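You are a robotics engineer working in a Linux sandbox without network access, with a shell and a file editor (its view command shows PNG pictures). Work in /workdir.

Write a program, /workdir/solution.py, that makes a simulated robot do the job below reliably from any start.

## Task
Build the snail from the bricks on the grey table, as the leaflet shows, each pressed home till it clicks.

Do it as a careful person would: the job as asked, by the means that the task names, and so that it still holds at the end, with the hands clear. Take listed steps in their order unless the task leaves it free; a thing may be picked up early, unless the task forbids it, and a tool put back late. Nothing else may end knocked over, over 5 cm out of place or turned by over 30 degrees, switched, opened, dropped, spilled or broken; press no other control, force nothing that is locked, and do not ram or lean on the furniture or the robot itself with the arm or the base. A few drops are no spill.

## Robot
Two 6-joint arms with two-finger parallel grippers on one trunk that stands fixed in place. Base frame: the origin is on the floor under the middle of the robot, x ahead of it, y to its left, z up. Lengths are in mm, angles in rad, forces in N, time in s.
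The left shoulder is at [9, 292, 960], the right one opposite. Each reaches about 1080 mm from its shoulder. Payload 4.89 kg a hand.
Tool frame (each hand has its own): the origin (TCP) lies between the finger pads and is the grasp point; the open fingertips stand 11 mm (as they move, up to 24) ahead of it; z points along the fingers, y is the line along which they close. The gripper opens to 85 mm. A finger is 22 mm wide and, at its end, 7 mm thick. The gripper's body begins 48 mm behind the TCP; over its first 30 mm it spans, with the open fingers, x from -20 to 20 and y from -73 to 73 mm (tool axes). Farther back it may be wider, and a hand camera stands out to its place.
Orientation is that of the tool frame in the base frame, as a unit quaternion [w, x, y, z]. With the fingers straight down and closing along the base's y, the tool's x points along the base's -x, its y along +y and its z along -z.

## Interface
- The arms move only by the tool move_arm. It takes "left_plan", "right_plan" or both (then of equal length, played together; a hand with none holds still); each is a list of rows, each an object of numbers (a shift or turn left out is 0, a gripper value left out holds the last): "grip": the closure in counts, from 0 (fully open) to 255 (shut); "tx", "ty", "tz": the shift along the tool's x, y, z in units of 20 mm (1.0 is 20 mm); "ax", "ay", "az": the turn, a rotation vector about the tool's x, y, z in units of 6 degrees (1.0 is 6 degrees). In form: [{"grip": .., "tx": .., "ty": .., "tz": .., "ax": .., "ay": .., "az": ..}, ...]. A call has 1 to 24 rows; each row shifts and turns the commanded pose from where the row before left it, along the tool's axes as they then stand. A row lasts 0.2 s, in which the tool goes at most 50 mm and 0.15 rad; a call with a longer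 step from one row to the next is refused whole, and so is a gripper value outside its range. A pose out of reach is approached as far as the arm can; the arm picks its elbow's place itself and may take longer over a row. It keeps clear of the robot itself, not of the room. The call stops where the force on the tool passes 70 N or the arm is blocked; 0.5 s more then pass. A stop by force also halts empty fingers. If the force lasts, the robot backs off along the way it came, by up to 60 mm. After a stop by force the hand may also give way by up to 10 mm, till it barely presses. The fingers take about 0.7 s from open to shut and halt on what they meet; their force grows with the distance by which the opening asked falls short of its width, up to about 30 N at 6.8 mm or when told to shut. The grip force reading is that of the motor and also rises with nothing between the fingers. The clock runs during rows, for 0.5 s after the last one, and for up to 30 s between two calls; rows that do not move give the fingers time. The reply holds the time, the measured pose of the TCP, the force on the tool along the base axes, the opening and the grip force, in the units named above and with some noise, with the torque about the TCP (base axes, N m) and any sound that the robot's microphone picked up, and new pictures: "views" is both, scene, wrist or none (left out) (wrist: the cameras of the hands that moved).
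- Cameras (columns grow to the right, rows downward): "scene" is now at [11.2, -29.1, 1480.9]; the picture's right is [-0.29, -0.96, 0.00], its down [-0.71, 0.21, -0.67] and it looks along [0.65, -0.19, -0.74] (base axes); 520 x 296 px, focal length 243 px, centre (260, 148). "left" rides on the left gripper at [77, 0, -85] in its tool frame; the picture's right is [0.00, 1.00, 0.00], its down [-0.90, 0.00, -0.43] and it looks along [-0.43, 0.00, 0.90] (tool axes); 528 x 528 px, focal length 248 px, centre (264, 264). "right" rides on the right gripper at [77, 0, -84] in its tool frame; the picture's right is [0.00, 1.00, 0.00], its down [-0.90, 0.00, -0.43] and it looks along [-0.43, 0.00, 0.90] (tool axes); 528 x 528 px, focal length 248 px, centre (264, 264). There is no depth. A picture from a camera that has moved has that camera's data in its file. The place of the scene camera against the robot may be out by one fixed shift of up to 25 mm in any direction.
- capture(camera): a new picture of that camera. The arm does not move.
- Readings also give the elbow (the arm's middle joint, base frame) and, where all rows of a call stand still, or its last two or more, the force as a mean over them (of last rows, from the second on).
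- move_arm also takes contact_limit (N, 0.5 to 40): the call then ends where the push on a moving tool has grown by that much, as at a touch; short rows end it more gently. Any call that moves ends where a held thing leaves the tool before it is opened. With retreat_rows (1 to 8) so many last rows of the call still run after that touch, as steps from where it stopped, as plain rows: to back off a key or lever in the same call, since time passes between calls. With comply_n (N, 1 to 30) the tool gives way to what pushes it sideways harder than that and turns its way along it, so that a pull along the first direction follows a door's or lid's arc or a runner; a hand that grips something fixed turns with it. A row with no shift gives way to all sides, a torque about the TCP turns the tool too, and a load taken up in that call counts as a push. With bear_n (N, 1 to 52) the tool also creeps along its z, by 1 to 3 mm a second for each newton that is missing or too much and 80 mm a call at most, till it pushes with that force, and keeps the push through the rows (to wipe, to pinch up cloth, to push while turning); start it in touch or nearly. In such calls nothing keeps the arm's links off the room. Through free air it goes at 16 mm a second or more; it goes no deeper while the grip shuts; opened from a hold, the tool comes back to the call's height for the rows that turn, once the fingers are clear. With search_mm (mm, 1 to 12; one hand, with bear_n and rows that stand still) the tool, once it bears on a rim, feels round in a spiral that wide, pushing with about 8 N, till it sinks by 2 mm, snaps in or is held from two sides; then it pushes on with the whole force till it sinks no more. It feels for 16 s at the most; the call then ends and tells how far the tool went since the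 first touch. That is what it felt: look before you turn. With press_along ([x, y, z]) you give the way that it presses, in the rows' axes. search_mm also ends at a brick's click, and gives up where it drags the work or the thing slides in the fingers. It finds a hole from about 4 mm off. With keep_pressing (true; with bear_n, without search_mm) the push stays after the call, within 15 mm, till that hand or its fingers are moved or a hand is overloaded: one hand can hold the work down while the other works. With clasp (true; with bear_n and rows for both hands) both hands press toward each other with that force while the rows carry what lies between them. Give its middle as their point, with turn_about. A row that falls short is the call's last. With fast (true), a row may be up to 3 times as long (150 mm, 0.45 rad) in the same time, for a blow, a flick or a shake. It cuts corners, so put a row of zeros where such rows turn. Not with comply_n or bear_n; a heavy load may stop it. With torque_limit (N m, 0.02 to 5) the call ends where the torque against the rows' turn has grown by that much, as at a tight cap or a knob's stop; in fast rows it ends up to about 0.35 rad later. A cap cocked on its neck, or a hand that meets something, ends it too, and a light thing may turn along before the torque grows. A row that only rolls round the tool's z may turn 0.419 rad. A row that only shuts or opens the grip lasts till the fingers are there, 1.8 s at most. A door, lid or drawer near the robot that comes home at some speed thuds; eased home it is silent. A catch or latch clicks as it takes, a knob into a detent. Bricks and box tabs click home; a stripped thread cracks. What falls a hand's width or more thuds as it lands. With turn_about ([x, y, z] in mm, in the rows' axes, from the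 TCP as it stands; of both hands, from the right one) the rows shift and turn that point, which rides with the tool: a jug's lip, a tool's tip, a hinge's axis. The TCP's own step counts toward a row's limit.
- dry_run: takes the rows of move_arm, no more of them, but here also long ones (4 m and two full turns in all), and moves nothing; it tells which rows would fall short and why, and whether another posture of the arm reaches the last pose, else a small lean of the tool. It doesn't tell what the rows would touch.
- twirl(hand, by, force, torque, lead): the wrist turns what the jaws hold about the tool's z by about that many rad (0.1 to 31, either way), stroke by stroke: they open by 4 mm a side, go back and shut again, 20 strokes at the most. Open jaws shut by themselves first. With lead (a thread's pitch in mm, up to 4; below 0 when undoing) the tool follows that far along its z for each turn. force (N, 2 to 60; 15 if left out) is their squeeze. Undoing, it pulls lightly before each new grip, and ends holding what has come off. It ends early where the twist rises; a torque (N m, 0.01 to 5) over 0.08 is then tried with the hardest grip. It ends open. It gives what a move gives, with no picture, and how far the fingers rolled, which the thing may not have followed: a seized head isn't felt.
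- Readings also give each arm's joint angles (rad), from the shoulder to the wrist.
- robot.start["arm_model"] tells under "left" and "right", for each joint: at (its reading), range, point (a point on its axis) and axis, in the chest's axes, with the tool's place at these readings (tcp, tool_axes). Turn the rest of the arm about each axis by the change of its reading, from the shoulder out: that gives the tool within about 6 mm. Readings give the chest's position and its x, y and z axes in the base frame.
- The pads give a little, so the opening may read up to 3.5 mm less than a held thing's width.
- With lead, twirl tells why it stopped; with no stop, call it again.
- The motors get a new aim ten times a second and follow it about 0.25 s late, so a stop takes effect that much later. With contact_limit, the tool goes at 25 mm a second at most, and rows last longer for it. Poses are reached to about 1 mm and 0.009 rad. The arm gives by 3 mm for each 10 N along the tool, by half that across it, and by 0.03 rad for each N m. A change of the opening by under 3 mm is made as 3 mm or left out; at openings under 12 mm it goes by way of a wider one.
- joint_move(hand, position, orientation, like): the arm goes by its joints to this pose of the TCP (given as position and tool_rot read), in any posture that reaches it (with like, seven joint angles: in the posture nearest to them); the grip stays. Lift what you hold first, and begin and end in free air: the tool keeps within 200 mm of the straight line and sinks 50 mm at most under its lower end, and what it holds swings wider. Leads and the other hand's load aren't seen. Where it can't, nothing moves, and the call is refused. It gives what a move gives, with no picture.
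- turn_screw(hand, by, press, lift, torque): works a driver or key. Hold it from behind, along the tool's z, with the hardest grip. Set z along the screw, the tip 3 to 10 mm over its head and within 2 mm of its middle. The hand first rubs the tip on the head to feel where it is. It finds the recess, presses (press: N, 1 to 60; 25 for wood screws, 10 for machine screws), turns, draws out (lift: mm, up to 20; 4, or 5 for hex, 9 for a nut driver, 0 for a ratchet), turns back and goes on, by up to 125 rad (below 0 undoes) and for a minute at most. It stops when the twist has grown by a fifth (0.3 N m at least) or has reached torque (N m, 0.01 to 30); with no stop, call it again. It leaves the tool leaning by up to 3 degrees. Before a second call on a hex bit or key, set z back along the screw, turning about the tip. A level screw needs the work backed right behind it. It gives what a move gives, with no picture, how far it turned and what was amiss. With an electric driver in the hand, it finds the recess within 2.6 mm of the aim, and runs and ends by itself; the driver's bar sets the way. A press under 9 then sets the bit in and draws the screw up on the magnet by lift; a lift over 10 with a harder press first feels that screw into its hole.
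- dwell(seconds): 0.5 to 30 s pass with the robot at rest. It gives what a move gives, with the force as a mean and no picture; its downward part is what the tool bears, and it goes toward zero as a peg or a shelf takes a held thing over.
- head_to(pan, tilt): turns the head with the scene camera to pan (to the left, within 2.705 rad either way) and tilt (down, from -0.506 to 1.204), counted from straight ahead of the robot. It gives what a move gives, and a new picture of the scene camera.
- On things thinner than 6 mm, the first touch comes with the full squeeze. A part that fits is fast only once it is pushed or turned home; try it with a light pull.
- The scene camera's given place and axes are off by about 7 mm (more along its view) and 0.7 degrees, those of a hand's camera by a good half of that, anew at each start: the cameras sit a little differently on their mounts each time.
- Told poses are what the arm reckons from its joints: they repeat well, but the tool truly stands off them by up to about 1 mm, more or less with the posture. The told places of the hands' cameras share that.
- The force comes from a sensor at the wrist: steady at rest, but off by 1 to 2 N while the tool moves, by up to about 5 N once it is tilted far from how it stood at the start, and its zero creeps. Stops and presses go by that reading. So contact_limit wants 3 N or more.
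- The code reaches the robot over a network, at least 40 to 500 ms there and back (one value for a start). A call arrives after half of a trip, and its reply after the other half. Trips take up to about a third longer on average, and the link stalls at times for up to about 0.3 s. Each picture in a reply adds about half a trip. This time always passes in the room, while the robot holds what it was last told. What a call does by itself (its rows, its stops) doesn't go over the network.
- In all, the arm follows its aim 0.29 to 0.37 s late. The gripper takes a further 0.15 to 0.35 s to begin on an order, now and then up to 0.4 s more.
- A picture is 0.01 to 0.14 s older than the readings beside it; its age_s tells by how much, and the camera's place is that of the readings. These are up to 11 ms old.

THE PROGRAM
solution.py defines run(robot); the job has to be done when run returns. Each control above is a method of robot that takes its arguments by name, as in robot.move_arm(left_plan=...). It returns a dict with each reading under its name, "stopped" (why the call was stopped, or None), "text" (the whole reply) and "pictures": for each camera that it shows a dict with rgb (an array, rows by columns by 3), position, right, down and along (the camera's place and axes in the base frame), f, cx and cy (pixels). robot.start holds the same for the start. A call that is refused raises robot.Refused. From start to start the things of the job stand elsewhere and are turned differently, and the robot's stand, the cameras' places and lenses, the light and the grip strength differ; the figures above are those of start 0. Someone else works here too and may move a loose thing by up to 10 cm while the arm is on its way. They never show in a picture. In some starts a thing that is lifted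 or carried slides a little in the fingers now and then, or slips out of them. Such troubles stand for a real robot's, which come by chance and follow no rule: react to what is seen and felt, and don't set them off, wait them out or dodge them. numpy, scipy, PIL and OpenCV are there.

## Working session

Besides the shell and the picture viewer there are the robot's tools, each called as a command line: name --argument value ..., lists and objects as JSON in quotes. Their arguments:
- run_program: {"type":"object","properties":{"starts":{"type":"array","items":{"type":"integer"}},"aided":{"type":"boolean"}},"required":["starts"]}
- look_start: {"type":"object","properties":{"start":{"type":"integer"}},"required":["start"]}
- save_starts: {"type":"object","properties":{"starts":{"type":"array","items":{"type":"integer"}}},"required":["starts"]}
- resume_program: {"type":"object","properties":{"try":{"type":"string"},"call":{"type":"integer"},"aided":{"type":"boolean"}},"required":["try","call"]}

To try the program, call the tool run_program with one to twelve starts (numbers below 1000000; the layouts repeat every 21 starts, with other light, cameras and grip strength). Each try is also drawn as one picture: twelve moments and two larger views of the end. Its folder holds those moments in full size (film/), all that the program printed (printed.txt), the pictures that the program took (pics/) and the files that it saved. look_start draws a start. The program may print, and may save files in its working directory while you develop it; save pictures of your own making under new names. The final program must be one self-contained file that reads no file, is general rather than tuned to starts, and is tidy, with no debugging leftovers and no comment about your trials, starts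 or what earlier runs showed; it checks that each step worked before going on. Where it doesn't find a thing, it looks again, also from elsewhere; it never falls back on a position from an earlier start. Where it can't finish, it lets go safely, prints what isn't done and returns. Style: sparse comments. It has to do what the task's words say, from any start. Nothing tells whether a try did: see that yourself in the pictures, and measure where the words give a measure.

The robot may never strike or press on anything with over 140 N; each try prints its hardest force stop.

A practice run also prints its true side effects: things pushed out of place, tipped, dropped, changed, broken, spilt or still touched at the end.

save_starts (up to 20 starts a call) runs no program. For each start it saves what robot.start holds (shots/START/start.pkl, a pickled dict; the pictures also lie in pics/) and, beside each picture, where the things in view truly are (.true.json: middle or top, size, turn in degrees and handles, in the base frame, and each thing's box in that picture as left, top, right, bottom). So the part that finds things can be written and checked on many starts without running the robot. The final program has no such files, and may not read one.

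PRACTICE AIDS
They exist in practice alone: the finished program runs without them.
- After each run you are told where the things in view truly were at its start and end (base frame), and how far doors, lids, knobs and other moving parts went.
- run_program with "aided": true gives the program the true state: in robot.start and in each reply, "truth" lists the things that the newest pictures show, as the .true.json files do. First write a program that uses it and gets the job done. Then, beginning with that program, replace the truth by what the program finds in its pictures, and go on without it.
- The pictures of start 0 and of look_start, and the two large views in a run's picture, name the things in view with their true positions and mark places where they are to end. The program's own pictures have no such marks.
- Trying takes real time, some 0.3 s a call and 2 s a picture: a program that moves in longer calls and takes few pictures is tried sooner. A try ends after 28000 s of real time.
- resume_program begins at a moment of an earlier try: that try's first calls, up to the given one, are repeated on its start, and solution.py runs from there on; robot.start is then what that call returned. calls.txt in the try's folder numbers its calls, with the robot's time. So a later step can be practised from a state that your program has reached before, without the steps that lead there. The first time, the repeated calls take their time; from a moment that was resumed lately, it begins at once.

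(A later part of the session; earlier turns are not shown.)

```bash
cd /workdir && wc -l src/*.py && cat mk.sh && cat src/f_build.py
```

```text
  189 src/a_core.py
  300 src/b_vision.py
  102 src/c_arm.py
  262 src/d_table.py
  274 src/e_hand.py
  539 src/f_build.py
 1666 total
#!/bin/sh
cd /workdir
if [ "$1" = final ]; then cat src/*.py | grep -v '#DEV' > solution.py; else cat src/*.py $1 dev/wrap.py > solution.py; fi
python -c "import solution" && wc -l solution.py


# ---------------------------------------------------------------- building

OPENING, DEPTH = 46, 4.7


def backed(T, distance):
    return T @ frame(-UP * distance)


def upright_pitch(hold):
    """The pitch of the tool at which the brick in it stands upright."""
    return np.arctan2(-hold[0, 2], -hold[2, 2])


def landing_pitches(hold, pitch):
    """Costs and pitches that leave a brick, taken at this pitch, upright, a quarter turn nearer to it, or as it lay."""
    upright = upright_pitch(hold)
    tilt = abs(wrap(upright - pitch))
    aims = [(upright, 0.85 if 2 < tilt < 2.7 else 0.7, 0)]
    if tilt > 2.7:
        aims.append((upright - np.copysign(np.pi / 2, upright), 0.25, 4))
    if tilt > 0.7:
        aims.append((pitch, 0.01, 10))
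    return [(extra + down ** 2 + 2.5 * abs(aim - down), down) for aim, within, extra in aims
            for down in {np.clip(aim, -limit, limit) for limit in (0.55, 0.7, 0.85, 0.98)} if abs(aim - down) < within]


class Step:
    """One brick of the snail, with its seat in the plate's frame and its grips in its own."""

    def __init__(self, colour, kind, along, layer, spin, press):
        self.colour, self.kind, self.shape, self.layer = colour, kind, SHAPES[kind], layer
        self.pose = flat(along, 0, THICK + layer * HIGH, spin)
        self.press = np.array([press, 0, HIGH + STUD])
        place = self.shape.middle + (max(press, 13 - self.shape.size[0] / 2), 0, fingertip(32) - DEPTH)
        self.grips = [tool_pose(place, yaw) for yaw in (0, np.pi)]

    def __str__(self):
        return f"{self.colour} {self.kind}"


class Builder(Worker):
    def __init__(self, robot, hand):
        super().__init__(robot, hand)
        self.steps, self.clicks_before, self.failed_grasps = [Step(*entry) for entry in SNAIL], 0, []

    @property
    def clicked(self):
        return self.arm.clicks > self.clicks_before

    @property
    def firm(self):
        return self.arm.clicks - self.arm.pops >= len(self.table.built)

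    def prepare(self, target):
        self.first_plate(self.scout(target))
        for _ in range(5):
            try:
                if self.calibrate(self.touch_plate()):
                    self.search(lambda: not self.table.missing())
                    return
            except Mishap as mishap:
                print("again:", mishap)
            self.find_plate()
        raise GiveUp("the plate could not be measured")

    def seat_grips(self, step, plate):
        """The step's grips with which the hand has room at its seat."""
        skip = [*self.table.loose, *self.table.built]
        return [grip for grip in step.grips
                if self.slack([raised(plate @ step.pose @ grip, h) for h in (6, 45)], OPENING, skip) > 7]

    def workable(self, plate):
        return all(self.seat_grips(step, plate) for step in self.steps[len(self.table.built):])

    def move_plate(self):
        """Slides the plate to the nearest place where the hand has room and reach all over it."""
        table, shape = self.table, SHAPES["plate"]
        corners, options = apply(table.plate, shape.corners), []
        for drag in sorted(box(np.arange(-195, 200, 15), np.arange(-195, 200, 15), [0]), key=norm)[1:]:
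            swept = planes_of(np.vstack([corners, corners + drag]) * (1, 1, 9) - UP * (8 * table.level + 20))
            if (table.inland(corners + drag).min() > -25 and len(options) < 25
                    and outside(table.leaflet.planes, corners + drag).min() > 20
                    and all(self.workable(frame(drag - unit(drag) * spare) @ table.plate) for spare in (15, 0))):
                in_way = [b for b in table.loose if outside(swept, apply(b.pose, b.shape.edge)).min() < 8]
                options.append((norm(drag) + 80 * len(in_way), drag, in_way, swept))
        if not options:
            raise GiveUp("there is no room for the plate")
        _, drag, in_way, swept = min(options, key=lambda option: option[0])
        if in_way:
            return self.relocate(in_way[0], swept)
        planned = table.plate
        self.fingers_on_plate(drag)
        self.see()
        if not table.plate_seen or norm(table.plate[:2, 3] - planned[:2, 3]) > 8:
            raise Mishap("the plate has moved")
        self.shift(raised(self.arm.aim, -5))
        self.shift(frame(drag) @ self.arm.aim, 10)
        table.plate = frame(drag) @ table.plate
        self.shift(raised(self.arm.aim, 45))
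        self.find_plate()

    def room_to_grasp(self, brick, T, gap):
        if any(norm(T[:3, 3] - F[:3, 3]) < 4 and abs(T[:3, 1] @ F[:3, 1]) > 0.95 for F in self.failed_grasps):
            return 0.0
        return self.slack([backed(T, d) for d in (0, 15, 40)], gap, [brick])

    def plain_grasps(self, brick, step, grips):
        """Grasps from above that suit the seat, the least turning first."""
        arm, options = self.arm, []
        for grip, yaw in itertools.product(grips, np.arange(0, 6, brick.shape.symmetry)):
            pose = brick.pose @ flat(0, 0, 0, yaw)
            T = pose @ grip
            room = self.room_to_grasp(brick, T, OPENING)
            if room > 2 and brick.pose[2, 2] > 0.9:
                now, there, seat = (arm.posture(P)[2] for P in (arm.aim, T, self.table.plate @ step.pose @ grip))
                blind = abs(apply(step.pose @ grip, self.camera[:3, 3])[0]) > 100
                options.append((abs(there - now) + abs(seat - there) + 3 * blind - room, T, inv(T) @ pose))
        return [option[1:] for option in sorted(options, key=lambda option: option[0])]

    def any_grasps(self, brick, most=None):
        """Clear grasps from any side, those first that let the brick be put down most nearly upright.

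        Each is a tool pose, the brick's pose in the hand, the width, the opening, and the pitch to put it down."""
        shape, options = brick.shape, []
        middle = apply(brick.pose, shape.middle - (2.6 * (brick.kind == "slope"), 0, 0))
        for angle in np.arange(0, 6.2, np.pi / (12 if brick.kind == "round" else 2)):
            across, lengthwise = brick.pose[:3, :3] @ heading(angle), abs(np.cos(angle)) > 0.5
            width, wedge = shape.size[0 if lengthwise else 1], lengthwise and brick.kind == "slope"
            if abs(across[2]) > (0.14 if brick.kind == "round" else 0.6):
                continue
            ahead = unit(np.cross(across, UP))
            level = frame(middle, np.c_[-ahead, across, np.cross(across, ahead)])
            for pitch, depth in itertools.product(np.arange(-7, 8) * 0.14, (DEPTH + 4 * wedge, 1.5, -1.5)):
                square = backed(level @ frame(axes=turn((0, -pitch, 0))), fingertip(width) - depth)
                hold = inv(square) @ brick.pose
                effort = pitch ** 2 + 0.2 * abs(pitch) + 0.2 * max(pitch, 0) + width / 100 + 2 * wedge - depth / 15
                options += [(effort + cost + 2 * abs(skew), skew, square, hold, width, down)
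                            for cost, down in landing_pitches(hold, pitch) for skew in (0, -0.2, 0.2, -0.4, 0.4)]
        for _, skew, square, hold, width, down in sorted(options, key=lambda option: option[0])[:most]:
            T = flat(*middle, skew) @ frame(-middle) @ square
            opening = min(width / np.cos(skew) + 22 * abs(skew) + 14, 85)
            if all(self.room_to_grasp(brick, T, gap) > 2 for gap in (width, opening)):
                yield T, hold, width, opening, down

    def take(self, brick, T, hold, width=32, opening=OPENING):
        arm, table, planned = self.arm, self.table, brick.pose
        self.travel(backed(T, 38), gap=opening, look=True)
        if self.see() is not brick.seen:
            if brick in table.loose and self.look_at(brick.middle, 190):
                if self.see() is not brick.seen and brick in table.loose:
                    table.loose.remove(brick)
            if brick not in table.loose:
                raise Mishap(f"the {brick.colour} {brick.kind} is not where it was")
            self.travel(backed(T, 38), gap=opening)
        T = brick.pose @ inv(planned) @ T
        if self.slack([T], opening, [brick]) < 1:
            raise Mishap("no room for the fingers")
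        self.failed_grasps.append(T)
        self.shift(backed(T, 20))
        if self.shift(T, 4, contact_limit=5):
            self.shift(backed(T, 40))
            raise Mishap("the fingers met something")
        self.grasp(brick, hold, width)
        self.failed_grasps.clear()
        table.loose.remove(brick)
        self.shift(raised(arm.aim, 38), 20)

    def grasp(self, brick, hold, width):
        arm = self.arm
        arm.grip(0)
        if abs(arm.gap - width) > 3.5:
            arm.grip(min(width + 20, 85))
            self.shift(backed(arm.aim, 40))
            raise Mishap(f"the grip missed the {brick.colour} {brick.kind}")
        self.held, self.hold = brick, inv(arm.pose) @ arm.aim @ hold

    def release(self, gap=OPENING, look=False):
        self.held = None
        self.arm.grip(gap, look)

    def free_spots(self, brick, keep_off=()):
        table, radius = self.table, norm(brick.shape.size[:2]) / 2
        spots = apply(table.leaflet.foot, box(np.arange(-700, 701, 20), np.arange(-400, 101, 20), [3]))
        spots = spots[(table.inland(spots) > 0) & (abs(norm(spots - self.arm.base) - 700) < 200)]
        things = [(b.shape, b.pose) for b in table.loose if b is not brick] + [(SHAPES["plate"], table.plate)]
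        room = [outside(shape.planes, apply(inv(T), spots)) for shape, T in things]
        room += [outside(planes, spots) - 20 for planes in (table.leaflet.planes, *keep_off)]
        room = np.min([*room, table.inland(spots) + 22], axis=0) - radius
        cost = norm(spots - brick.middle) - 12 * room.clip(max=30)
        chosen = []
        for k in np.argsort(cost):
            if room[k] > 6 and len(chosen) < 10 and all(norm(spots[k] - other) > 35 for other in chosen):
                chosen.append(spots[k] - UP * 3)
        return chosen

    def landings(self, brick, hold, pitch, opening, spots, yaw):
        """Tool poses that put the brick down on the spots, the least turning first."""
        attitude = tool_pose(0, 0, pitch)
        feet = apply(attitude @ hold, brick.shape.outline)[:, 2].min()
        height = -min(feet, min(apply(attitude, hand_points(gap))[:, 2].min() for gap in (32, round(opening))) - 3)
        if height + feet > 7:
            return
        attitude[:3, 3] = UP * height - apply(attitude @ hold, brick.shape.middle) * (1, 1, 0)
        for spot, change in itertools.product(spots, sorted(np.arange(-5, 7) * np.pi / 6, key=abs)):
            T = flat(*spot, yaw + change) @ attitude
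            if self.slack([T, raised(T, 30), backed(T, 40)], opening, [brick]) > 2:
                yield T

    def relocate(self, brick, *keep_off):
        """Carries a brick to a free place, from where it can be taken for its seat or turned up further."""
        table = self.table
        step = next(s for s in self.steps[len(table.built):] if (s.colour, s.kind) == (brick.colour, brick.kind))
        grips, spots = self.seat_grips(step, table.plate) or step.grips, self.free_spots(brick, keep_off)
        hopeless = set()
        for T, hold, width, opening, pitch in self.any_grasps(brick):
            if (hold.tobytes(), pitch) in hopeless:
                continue
            hopeless.add((hold.tobytes(), pitch))
            for down in self.landings(brick, hold, pitch, opening, spots, yaw_of(T) + np.pi):
                there, old = down @ hold, brick.pose
                if there[2, 2] > 0.6:
                    brick.pose = flat(*there[:2, 3], table.level, yaw_of(there))
                    suits = self.plain_grasps(brick, step, grips)
                else:
                    brick.pose = there
                    suits = next(self.any_grasps(brick, 60), None)
                brick.pose = old
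                if suits:
                    print("relocate", step, old[2, 2].round(2), "pitch", np.arcsin(-T[2, 0]).round(2), round(pitch, 2), "left", there[2, 2].round(2), round(width))  #DEV
                    self.take(brick, T, hold, width, opening)
                    return self.set_down(down, opening)
        raise GiveUp(f"the {brick.colour} {brick.kind} cannot be taken")

    def set_down(self, T, opening):
        arm, table = self.arm, self.table
        self.travel(raised(T, 30))
        self.shift(raised(T, 14))
        self.shift(raised(T, -5), 2, contact_limit=3)
        table.lost_at = apply(arm.pose @ self.hold, self.held.shape.middle)
        self.release(opening)
        self.shift(raised(backed(arm.aim, 35), 20))
        self.search(lambda: not table.missing(), table.lost_at, 1)

    def put_aside(self):
        arm, brick = self.arm, self.held
        pitch = np.clip(upright_pitch(self.hold), -0.85, 0.85)
        opening = min(arm.gap + 14, 85)
        for T in self.landings(brick, self.hold, pitch, opening, self.free_spots(brick), yaw_of(arm.aim) + np.pi):
            if self.route(raised(T, 30), arm.gap):
                return self.set_down(T, opening)
        raise GiveUp("there is no place to put the brick down")

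    def fit_between_fingers(self, view, shape, T, sigma, reaches):
        view.paint(view.free, apply(T, shape.outline), 1)
        fit = Fit([view], shape, T, sigma, self.table.structure(), reaches, frame(T[:3, 3], self.arm.pose[:3, :3]))
        return fit.T if (fit.sound and fit.edge_share > 0.4) or fit.edge_share > 0.85 else None

    def check_hold(self, view):
        """Measures how the brick sits between the fingers; small changes of depth and tilt are taken for noise."""
        shape, before = self.held.shape, self.arm.pose @ self.hold
        spin = 0.15 if self.held.kind == "round" else 0.015
        for tilt in (0.025, 0.2):
            T = self.fit_between_fingers(view, shape, before, (4, 1.5, 4, 0.01, tilt, spin), (5, 3, 1.5, 1))
            if T is not None:
                break
        else:
            return False
        print("   hold", (inv(before) @ T)[:3, 3], 100 * rotvec((inv(before) @ T)[:3, :3]))  #DEV
        if abs(T[2, 3] - before[2, 3]) < 1.5 and norm(T[:3, 2] - before[:3, 2]) < 0.05:
            steady = self.fit_between_fingers(view, shape, before, (4, 1.5, 0.15, 0.003, 0.003, spin), (4, 1.5, 1))
            T = T if steady is None else steady
        self.hold = inv(self.arm.pose) @ T
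        return True

    def hover(self, step, height, aside=0.0):
        return self.table.plate @ frame([aside, 0, height]) @ step.pose @ inv(self.hold)

    def offset(self, step, pose):
        """A brick's pose against its seat: the shift in the base axes, and the worst miss of its corners."""
        seat = self.table.plate @ step.pose
        corners = step.shape.corners[step.shape.corners[:, 2] == 0]
        misses = apply(pose, corners) - apply(seat, corners)
        return misses.mean(0), round(norm(misses[:, :2]).max(), 2)

    def sight(self):
        """One picture for both the held brick and the plate."""
        view = self.view()
        if not self.check_hold(view):
            raise Mishap("the brick has shifted in the fingers")
        self.table.update(view, [(self.held.shape, self.arm.pose @ self.hold)])
        if not self.table.plate_seen:
            raise Mishap("the plate has moved")

    def align(self, step):
        """Brings the held brick just over its studs, keeping off a neighbour on the way down."""
        arm, table = self.arm, self.table
        beside = [part.pose[0, 3] for part in table.built if part.layer == step.layer]
        aside = 2 * np.sign(step.pose[0, 3] - beside[0]) if beside else 0
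        for _ in range(4):
            self.travel(self.hover(step, 34, aside), look=True)
            self.sight()
            if self.offset(step, arm.pose @ self.hold)[1] < 12:
                break
        self.shift(self.hover(step, 28, aside))
        if self.shift(self.hover(step, 8, aside), 4, contact_limit=5, look=True) and not self.clicked:
            raise Mishap("the brick met something on its way down")

    def centre(self, step):
        arm = self.arm
        self.sight()
        self.shift(self.hover(step, 6.5))
        for _ in range(6):
            miss = self.offset(step, arm.pose @ self.hold)[0] * (1, 1, 0)
            if abs(miss).max() < 0.55:
                break
            self.shift(frame(-np.round(miss * 0.95)) @ arm.aim)

    def measure(self, step, pose, home=False):
        """Where a brick lies that is home, or that rests somewhere on the studs of its seat."""
        view = self.view()
        self.table.update(view, [(step.shape, pose)])
        seat = self.table.plate @ step.pose
        if home:
            pose = self.fit_between_fingers(view, step.shape, seat, (1, 1, 0.01, 1e-4, 1e-4, 0.005), (2, 1))
        else:
            pose = self.fit_between_fingers(view, step.shape, frame([*pose[:2, 3], seat[2, 3] + 2.5], pose[:3, :3]),
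                                            (4, 4, 2, 0.02, 0.02, 0.2), (6, 3, 1.5, 1))
        print("   measure", home, self.table.plate_seen, pose is not None and self.offset(step, pose))  #DEV
        return pose if self.table.plate_seen else None

    def top_pose(self, step):
        """The shut fingertips on the studs of a brick that is home."""
        arm, seat = self.arm, self.table.plate @ step.pose
        grips = self.seat_grips(step, self.table.plate) or step.grips
        axes = max(((seat @ grip)[:3, :3] for grip in grips), key=lambda axes: axes[:, 0] @ arm.aim[:3, 0])
        return frame(apply(seat, step.press) + UP * fingertip(0), axes)

    def press_top(self, step):
        """Presses on the studs with shut fingers, and harder if the brick is down but has not clicked."""
        arm, top = self.arm, self.top_pose(step)
        lean = (self.table.plate @ step.pose)[:3, 0] * 0.05 * (step.kind == "slope")
        way, self.clicks_before = arm.bearing(top) + lean, arm.clicks
        self.shift(raised(top, 16))
        arm.grip(0)
        self.move([frame(way * d if d > 0 else -UP * d) @ top for d in np.arange(-13.5, 27, 2.5)], contact_limit=34)
        print("   top", self.clicked, round(arm.pose[2, 3] - top[2, 3], 1), arm.reply["right_wrist_force"])  #DEV
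        if not self.clicked and arm.pose[2, 3] < top[2, 3] + 3.5:
            arm.follow([arm.aim] * 12, bear_n=52, press_along=[float(v) for v in unit(way) @ arm.aim[:3, :3]])
            print("hard top", self.clicked, round(arm.pose[2, 3] - top[2, 3], 1), arm.reply["right_wrist_force"])  #DEV
            if not self.clicked:
                self.shift(frame(arm.force * (0.3, 0.3, 0) + lean * 30) @ arm.aim)
                print("squared", self.clicked, arm.force)  #DEV
            self.shift(frame(-way * 36) @ arm.aim, 12)
            arm.aim = arm.pose
        self.shift(raised(top, 12))
        self.shift(raised(top, 12), gap=OPENING, look=True)

    def bear_down(self, start, free, lead_in=()):
        """Pushes the held brick down from start, where it has about the free way to go."""
        slant = self.arm.bearing(start) + UP
        poses = [frame(slant * max(d - free, 0) - UP * d) @ start for d in np.arange(1.4, free + 13, 1.4)]
        self.move([*lead_in, *poses], contact_limit=14, look=True)

    def press_held(self, step):
        """Presses the brick onto its studs with the fingers; returns whether the studs have entered."""
        arm = self.arm
        self.centre(step)
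        print("   hover", self.offset(step, arm.pose @ self.hold))  #DEV
        self.bear_down(arm.aim, self.offset(step, arm.pose @ self.hold)[0][2] - 2)
        print("   press", self.clicked, self.offset(step, arm.pose @ self.hold), arm.reply["right_wrist_force"])  #DEV
        if self.clicked:
            return True
        felt = self.offset(step, arm.pose @ self.hold)[0][2]
        pose = self.measure(step, arm.pose @ self.hold)
        if pose is not None:
            self.hold = inv(arm.pose) @ pose
        shift, miss = self.offset(step, arm.pose @ self.hold)
        height = (felt + shift[2]) / 2
        if height > 3.1 and miss < 2:
            start, middle = arm.pose[2, 3], frame(-shift * (0.7, 0.7, 0)) @ arm.aim
            circle = [frame(heading(k * np.pi / 6) * 1.4 - UP * (1.5 + k / 8)) @ middle for k in range(13)]
            self.bear_down(raised(middle, -1.6), 1.5, circle)
            height += arm.pose[2, 3] - start
            print("   wiggle", self.clicked, round(height, 1), self.offset(step, arm.pose @ self.hold))  #DEV
        return self.clicked or height < 2 or (height < 3.7 and miss < 2)

    def seat(self, step):
        """Presses the held brick home, in the fingers or else from above."""
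        arm, brick = self.arm, self.held
        self.clicks_before = arm.clicks
        self.align(step)
        for attempt in range(5):
            if self.clicked or self.press_held(step) or attempt in (1, 3):
                pose = arm.pose @ self.hold
                self.release(look=self.clicked)
                if not self.clicked:
                    self.press_top(step)
                if self.clicked:
                    return self.count_in(step)
                pose = self.measure(step, pose)
                if pose is None:
                    raise Mishap(f"the {step} left its seat")
                if self.offset(step, pose)[0][2] < 1.5:
                    return self.count_in(step)
                self.shift(pose @ inv(self.hold), 8)
                self.grasp(brick, self.hold, 32)
            self.shift(raised(arm.pose, 6), look=True)
        raise Mishap(f"the {step} did not go home")

    def firm_up(self):
        """Presses on the topmost bricks till there has been a click for each brick and for each pop."""
        table = self.table
        for step in reversed(table.built):
            if not self.firm and self.slack([raised(self.top_pose(step), 3)], 0) > 1.5:
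                print("firm up", step)  #DEV
                self.travel(raised(self.top_pose(step), 30), gap=OPENING, look=True)
                self.see()
                if not table.plate_seen:
                    raise Mishap("the plate has moved")
                self.press_top(step)

    def count_in(self, step):
        """Bricks click with a little play, so the seats on this one follow where it has come to sit."""
        table = self.table
        pose = self.measure(step, table.plate @ step.pose, home=True)
        if pose is not None:
            change = inv(table.plate) @ pose @ inv(step.pose)
            for part in [step, *(s for s in self.steps if s.layer > step.layer
                                 and abs(s.pose[0, 3] - step.pose[0, 3]) < step.shape.size[0] / 2)]:
                part.pose = change @ part.pose
        table.built.append(step)
        self.shift(raised(self.arm.aim, 28))
        self.firm_up()

    def advance(self):
        """Does the next thing that the next brick needs."""
        table = self.table
        step = self.steps[len(table.built)]

        def bricks():
            return [brick for brick in table.loose if (brick.colour, brick.kind) == (step.colour, step.kind)]

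        if not self.workable(table.plate):
            print("move plate")  #DEV
            return self.move_plate()
        if not self.search(bricks, table.lost_at):
            raise GiveUp(f"the {step} was not found")
        grips = self.seat_grips(step, table.plate)
        for brick in sorted(bricks(), key=lambda b: norm(b.middle - table.plate[:3, 3])):
            for T, hold in self.plain_grasps(brick, step, grips)[:1]:
                print(" take", step, self.arm.reply["time_s"])  #DEV
                self.take(brick, T, hold)
                return self.seat(step)
        self.relocate(min(bricks(), key=lambda b: norm(b.middle - self.arm.base)))

    def recover(self):
        """Gets clear, makes sure of the plate and frees the hand."""
        arm, table = self.arm, self.table
        self.shift(raised(arm.pose, max(table.level + 90 - arm.pose[2, 3], 25)))
        self.find_plate()
        if self.held:
            self.put_aside()
        else:
            self.search(lambda: not table.missing(), table.lost_at, 1)

    def build(self):
        troubled, last_presses = False, 2
        for _ in range(70):
            try:
                if troubled:
                    self.recover()
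                elif len(self.table.built) < len(self.steps):
                    self.advance()
                elif self.firm:
                    return
                elif last_presses:
                    last_presses -= 1
                    self.firm_up()
                else:
                    raise GiveUp("a brick has not clicked home")
                troubled = False
            except (Mishap, self.arm.robot.Refused) as mishap:
                print("again:", mishap)
                troubled = True
        raise GiveUp("too many mishaps")

    def withdraw(self):
        """Puts down what the hand still holds, and lifts it clear."""
        arm = self.arm
            if self.held:
                self.put_aside()
        if self.held:
            arm.go(raised(arm.aim, self.table.level + 20 - arm.aim[2, 3]), 3, contact_limit=4)
            self.release(arm.gap + 14)
        if self.table.level is not None:
            arm.go(raised(arm.aim, np.clip(self.table.level + 200 - arm.aim[2, 3], 0, 120)))


def find_work(robot):
    """Roughly where the green plate lies, from the head's camera."""
    reply = robot.start
    for pan in (None, -0.7, 0.7, 0):
        if pan is not None:
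            reply = robot.head_to(pan=pan, tilt=0.8)
        view = View(reply["pictures"]["scene"])
        _, _, stats, middles = cv2.connectedComponentsWithStats(np.uint8(view.colour == COLOURS.index("green")))
        places, areas = view.on_level(middles[1:], 750), stats[1:, cv2.CC_STAT_AREA]
        areas = areas * (norm(places[:, :2]) < 1300)
        if len(areas) and areas.max() > 40:
            places = places[areas > 0.4 * areas.max()]
            return places[norm(places[:, :2]).argmin()]
    raise GiveUp("the plate was not found")


def run(robot):
    builder = None
    try:
        target = find_work(robot)
        hand, idle = ("left", "right") if target[1] > 0 else ("right", "left")
        other = Arm(robot, idle)
        other.go(frame([330, np.sign(other.base[1]) * 130, 1250], other.pose[:3, :3]))
        builder = Builder(robot, hand)
        builder.prepare(target)
        t = builder.table; print(' level', round(t.level, 2), 'mount', builder.mount[:3, 3], 'leaflet', len(builder.sheet_views[1][0]), t.leaflet.foot[:3, 3], np.degrees(yaw_of(t.leaflet.foot)).round(1), t.leaflet.printed.round(), np.degrees(np.arcsin(t.leaflet.face[2, 2])).round(1), t.missing(), builder.arm.reply['time_s'])  #DEV
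        builder.build()
    except Exception as reason:
        print("stopped:", reason)
        import traceback; isinstance(reason, GiveUp) or print(' ' + traceback.format_exc())  #DEV
    if builder:
        builder.withdraw()
    left = [f"{colour} {kind}" for colour, kind, *_ in SNAIL[len(builder.table.built) if builder else 0:]]
    if left:
        print("not built in:", ", ".join(left))
    else:
        print("the snail is built" if builder.firm else "all bricks are in place, but not all are pressed home")
```

```bash
cd /workdir && cat src/a_core.py src/c_arm.py
```

```text
"""Builds the leaflet's snail with one arm and its hand camera. Lengths in mm, angles in rad."""
import contextlib
import functools
import itertools

import cv2
import numpy as np
from scipy.optimize import least_squares
from scipy.spatial import ConvexHull
from scipy.spatial.distance import cdist
from scipy.spatial.transform import Rotation

PITCH, HIGH, STUD, STUD_RADIUS, THICK = 16.0, 19.2, 4.0, 4.7, 6.4
UP = np.array([0.0, 0.0, 1.0])

# The leaflet's bricks in order: colour, kind, middle along the plate, layer, turn, where along the brick to press.
SNAIL = [("yellow", "2x4", -16, 0, 0, 0), ("yellow", "slope", -64, 0, np.pi, -8), ("yellow", "2x3", 40, 0, 0, 0),
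         ("blue", "2x4", -16, 1, 0, 0), ("yellow", "2x2", 48, 1, 0, 0),
         ("red", "2x2", -32, 2, 0, 0), ("pink", "2x2", 0, 2, 0, 0),
         ("yellow", "2x3", 56, 2, 0, -8),
         ("blue", "slope", -32, 3, np.pi, -8), ("blue", "slope", 0, 3, 0, -8),
         ("white", "round", 48, 3, 0, 0)]
HUES = {"pink": (-50, -10), "red": (-10, 16), "yellow": (16, 62), "green": (95, 180), "blue": (198, 250)}
COLOURS = ["white", *HUES]


class Mishap(Exception):
    """A step went wrong; the work goes on from a fresh look."""


class GiveUp(Exception):
    pass


# ---------------------------------------------------------------- geometry

def norm(v):
    return np.linalg.norm(v, axis=-1)


def unit(v):
    return v / np.maximum(norm(v), 1e-9)[..., None]


def wrap(angle, period=2 * np.pi):
    return (angle + period / 2) % period - period / 2


def heading(angle):
    return np.array([np.cos(angle), np.sin(angle), 0.0])


def turn(vector):
    return cv2.Rodrigues(np.array(vector, float))[0]


def rotvec(matrix):
    return Rotation.from_matrix(matrix).as_rotvec()


def frame(origin=(0, 0, 0), axes=None):
    T = np.eye(4)
    T[:3, 3] = origin
    if axes is not None:
        T[:3, :3] = axes
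    return T


def flat(x, y, z, yaw):
    return frame((x, y, z), turn((0, 0, yaw)))


def nudge(step):
    return frame(step[:3], turn(step[3:]))


def inv(T):
    return frame(-T[:3, :3].T @ T[:3, 3], T[:3, :3].T)


def apply(T, points):
    return np.asarray(points) @ T[:3, :3].T + T[:3, 3]


def yaw_of(T):
    return np.arctan2(T[1, 0], T[0, 0])


def box(xs, ys, zs):
    return np.array(list(itertools.product(xs, ys, zs)), float)


def planes_of(corners):
    return np.unique(ConvexHull(corners).equations.round(6), axis=0)


def outside(planes, points):
    """How far points lie outside a convex body, at least."""
    return (points @ planes[:, :-1].T + planes[:, -1]).max(-1)


class Shape:
    """A convex body with studs on top; the origin is the middle of its underside."""

    def __init__(self, corners, studs, symmetry):
        self.corners, self.studs, self.symmetry = corners, studs, symmetry
        self.size = np.ptp(corners, axis=0)
        hull = ConvexHull(corners)
        self.planes = planes_of(corners)
        self.outline = np.vstack([corners, (studs[:, None] + box((-3.5, 3.5), (-3.5, 3.5), [0])).reshape(-1, 3)])
        self.outline = self.outline[ConvexHull(self.outline).vertices]
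        self.middle = UP * studs[0, 2] / 2
        self.bounds = planes_of(np.vstack([corners, corners + UP * STUD * (corners[:, 2:] == self.size[2])]))
        normals, samples = hull.equations[:, :3], []
        for i, k in itertools.product(range(len(normals)), range(3)):
            j = hull.neighbors[i, k]
            if j > i and normals[i] @ normals[j] < 0.999:
                a, b = corners[np.delete(hull.simplices[i], k)]
                count = int(np.clip(norm(b - a) / 3, 1, 24))
                for s in (np.arange(count) + 0.5) / count:
                    samples.append([a + (b - a) * (0.04 + 0.92 * s), unit(b - a), normals[i], normals[j]])
        self.edge, self.tangent, self.face_a, self.face_b = np.array(samples).transpose(1, 0, 2)
        self.sharp = (self.face_a * self.face_b).sum(1) < 0.9

    def hides(self, eye, points):
        """Which points lie behind the body or a stud, all given in the shape's own frame."""
        rays = points - eye
        out = self.planes[:, :3] @ eye + self.planes[:, 3] + 0.3
        rate = rays @ self.planes[:, :3].T
        t = -out / np.where(abs(rate) < 1e-9, 1e-9, rate)
        hidden = np.where(rate < 0, t, 0).max(1) < np.where(rate >= 0, t, 1).min(1).clip(max=1)
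        for level in self.studs[0, 2] - np.array([0.3, STUD / 2]):
            t = (level - eye[2]) / np.where(abs(rays[:, 2]) < 1e-9, 1e-9, rays[:, 2])
            crossing = eye[:2] + t[:, None] * rays[:, :2]
            near = norm(crossing[:, None] - self.studs[:, :2]).min(1) < STUD_RADIUS + 0.5
            hidden |= near & (t > 0) & (t < 1)
        return hidden


def make_shapes():
    def grid(nx, ny, height):
        return box((np.arange(nx) - (nx - 1) / 2) * PITCH, (np.arange(ny) - (ny - 1) / 2) * PITCH, [height + STUD])

    def block(nx, ny, height):
        x, y = nx * PITCH / 2 - 0.4, ny * PITCH / 2 - 0.4
        return Shape(box((-x, x), (-y, y), (0, height)), grid(nx, ny, height), np.pi / (2 if nx == ny else 1))

    r = PITCH - 0.4
    profile = [(-r, 0), (r, 0), (r, THICK), (0, HIGH), (-r, HIGH)]
    slope = np.array([(x, y, z) for x, z in profile for y in (-r, r)])
    drum = np.array([heading(a) * (r + 0.2) + UP * z for a in np.arange(24) * np.pi / 12 for z in (0, HIGH)])
    return {"2x2": block(2, 2, HIGH), "2x3": block(3, 2, HIGH), "2x4": block(4, 2, HIGH),
            "slope": Shape(slope, grid(2, 2, HIGH)[:2], 2 * np.pi),
            "round": Shape(drum, grid(2, 2, HIGH), np.pi / 2), "plate": block(10, 6, THICK)}


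SHAPES = make_shapes()


def fingertip(gap):
    """How far the fingertips stand ahead of the TCP."""
    return float(np.interp(gap, (0, 18, 33, 48, 65, 85), (24.0, 24.2, 23.3, 21.3, 17.5, 11.0)))


def finger_parts(gap):
    """Convex parts of the gripper in the tool frame."""
    g, tip = gap / 2, fingertip(gap)
    parts = [box((-37, 37), (-32, 32), (-100, -68)), box((-20, 20), (-20, 20), (-70, -48))]
    for s in (-1, 1):
        knuckle = box((-14, 14), (s * (g + 5), s * (g + 27)), (tip - 52, tip - 35))
        parts.append(box((-11, 11), (s * g, s * (g + 7.5)), (tip - 38, tip)))
        parts.append(np.vstack([box((-8, 8), [s * (g + 8)], [tip - 8]),
                                box((-8, 8), (s * g, s * (g + 15)), [tip - 38])]))
        parts.append(np.vstack([box((-20, 20), (s * (g + 1), s * (g + 14)), (tip - 50, tip - 38)),
                                box((-20, 20), (s * 6, s * 20), [-70])]))
        parts.append(np.vstack([knuckle, box((-14, 14), (s * 50, s * (62 + gap / 8)), [tip - 92])]))
    return parts


@functools.cache
def hand_points(gap):
    """Points all over the gripper and its camera."""
    parts = finger_parts(gap) + [box((30, 92), (-15, 15), (-110, -72)), box((-57, -30), (-25, 25), (-135, -68))]
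    parts.append(np.array([heading(a) * 42 + UP * z for a in np.arange(8) * np.pi / 4 for z in (-70, -240)]))
    points = [np.linspace(a, b, int(norm(b - a) / 14) + 2) for part in parts
              for a, b in itertools.combinations(part, 2)]
    points = np.vstack(points)
    cell = np.where(points[:, 2:] > -20, 3, 12)
    return points[np.unique(np.c_[points // cell, cell], axis=0, return_index=True)[1]]
# ---------------------------------------------------------------- the arm

FINGERS_DOWN = np.diag([-1.0, 1.0, -1.0])


def tool_pose(position, yaw, pitch=0.0, roll=0.0):
    """Fingers down with the camera looking toward yaw; pitch swings the fingertips that way."""
    return frame(position, turn((0, 0, yaw)) @ turn((0, -pitch, 0)) @ turn((roll, 0, 0)) @ FINGERS_DOWN)


def raised(T, height):
    return frame(UP * height) @ T


class Arm:
    """One arm: its kinematics, and moves to poses in the base frame."""

    def __init__(self, robot, hand):
        self.robot, self.hand, self.clicks, self.pops = robot, hand, 0, 0
        self.read(robot.start)
        self.aim = self.pose
        model = robot.start["arm_model"][hand]
        point, axis = np.array(model["point"]), unit(np.array(model["axis"]))
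        self.base = point[0] + robot.start["chest position"]
        self.upper, self.fore = (norm(np.cross(point[j] - point[i], axis[1])) for i, j in ((1, 3), (3, 4)))
        self.offset, self.elbow_offset, self.fore_offset = ((point[i] - point[0]) @ axis[1] for i in (5, 3, 4))
        self.link = abs((point[6] - point[5]) @ axis[5])
        self.length = abs((model["tcp"] - point[5]) @ axis[6])
        self.spin_range = min(np.abs(model["range"][6]))

    def read(self, reply):
        self.reply = reply
        w, x, y, z = reply[self.hand + "_tool_rot"]
        self.pose = frame(reply[self.hand + "_position"], Rotation.from_quat([x, y, z, w]).as_matrix())
        self.gap, self.force = reply[self.hand + "_finger_gap"], np.array(reply[self.hand + "_wrist_force"])
        self.clicks += str(reply.get("heard")).count("click")
        self.pops += str(reply.get("heard")).count("pop")

    def posture(self, T):
        """Wrist, forearm and elbow points, the reach to spare (none near the wrist's limit), the last joint's angle."""
        centre = T[:3, 3] - T[:3, 2] * self.length
        out = centre - self.base
        angle = np.arctan2(out[1], out[0]) - np.arcsin(np.clip(self.offset / norm(out[:2]), -1, 1))
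        ahead, left = heading(angle), heading(angle + np.pi / 2)
        link = unit(np.cross(T[:3, 2], left))
        joint = centre - link * self.link
        r, z = (joint - self.base) @ ahead, joint[2] - self.base[2]
        span = np.hypot(r, z)
        bend = np.arccos(np.clip((span ** 2 + self.upper ** 2 - self.fore ** 2) / (2 * span * self.upper), -1, 1))
        lift = np.arctan2(z, r) + bend
        elbow = self.base + self.upper * (ahead * np.cos(lift) + UP * np.sin(lift)) + left * self.fore_offset
        spin = np.arctan2(link @ T[:3, 1], -link @ T[:3, 0])
        chain = np.array([centre, joint, joint + left * (self.fore_offset - self.offset), elbow])
        bent = abs(T[:3, 2] @ left) < 0.8 and T[2, 2] < -0.5
        return chain, min(self.upper + self.fore - span, span - 230) * bent, spin

    def bearing(self, T):
        """The way to aim a push at T so that it acts straight down: the arm gives outward under load."""
        return 0.15 * unit((self.base - T[:3, 3]) * (1, 1, 0)) - UP

    def between(self, A, B, step=45.0, angle=0.14):
        """Poses along the straight line from A to B, turning the way that the last joint allows."""
        spin = self.posture(A)[2], self.posture(B)[2]
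        swing = unit(np.cross(A[:3, 2], B[:3, 2])) * np.arccos(np.clip(A[:3, 2] @ B[:3, 2], -1, 1))
        roll = rotvec((turn(swing) @ A[:3, :3]).T @ B[:3, :3])[2]
        roll = spin[1] - spin[0] + wrap(roll - spin[1] + spin[0])
        count = int(max(norm(B[:3, 3] - A[:3, 3]) / step, np.hypot(norm(swing), roll) / angle)) + 1
        return [frame(A[:3, 3] + (B[:3, 3] - A[:3, 3]) * s, turn(swing * s) @ A[:3, :3] @ turn(UP * roll * s))
                for s in np.arange(1, count + 1) / count]

    def call(self, rows, **options):
        self.read(self.robot.move_arm(**{self.hand + "_plan": rows}, **options))
        return self.reply["stopped"]

    def follow(self, poses, gap=None, look=False, **options):
        """Plays the poses as rows; returns why it was stopped, if it was."""
        rows, before = [], self.aim
        for T in poses:
            step = inv(before) @ T
            values = np.r_[step[:3, 3] / 20, np.degrees(rotvec(step[:3, :3])) / 6]
            rows.append(dict(zip(("tx", "ty", "tz", "ax", "ay", "az"), map(float, values))))
            before = T
        if gap is not None:
            rows[0]["grip"] = int(np.clip(round((85 - gap) * 3), 0, 255))
        if look:
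            rows.append({"tx": 0.0})
        stopped = None
        while rows and not stopped:
            views = {"views": "wrist"} if look and len(rows) <= 24 else {}
            stopped = self.call(rows[:24], **views, **options)
            rows = rows[24:]
        drift = inv(before) @ self.pose
        self.aim = before @ nudge(np.r_[drift[:3, 3], rotvec(drift[:3, :3])] * (1 if stopped else 0.6 * look))
        return stopped

    def go(self, T, step=45.0, **options):
        return self.follow(self.between(self.aim, T, step), **options)

    def grip(self, gap, look=False):
        return self.follow([self.aim], gap=gap, look=look)
```

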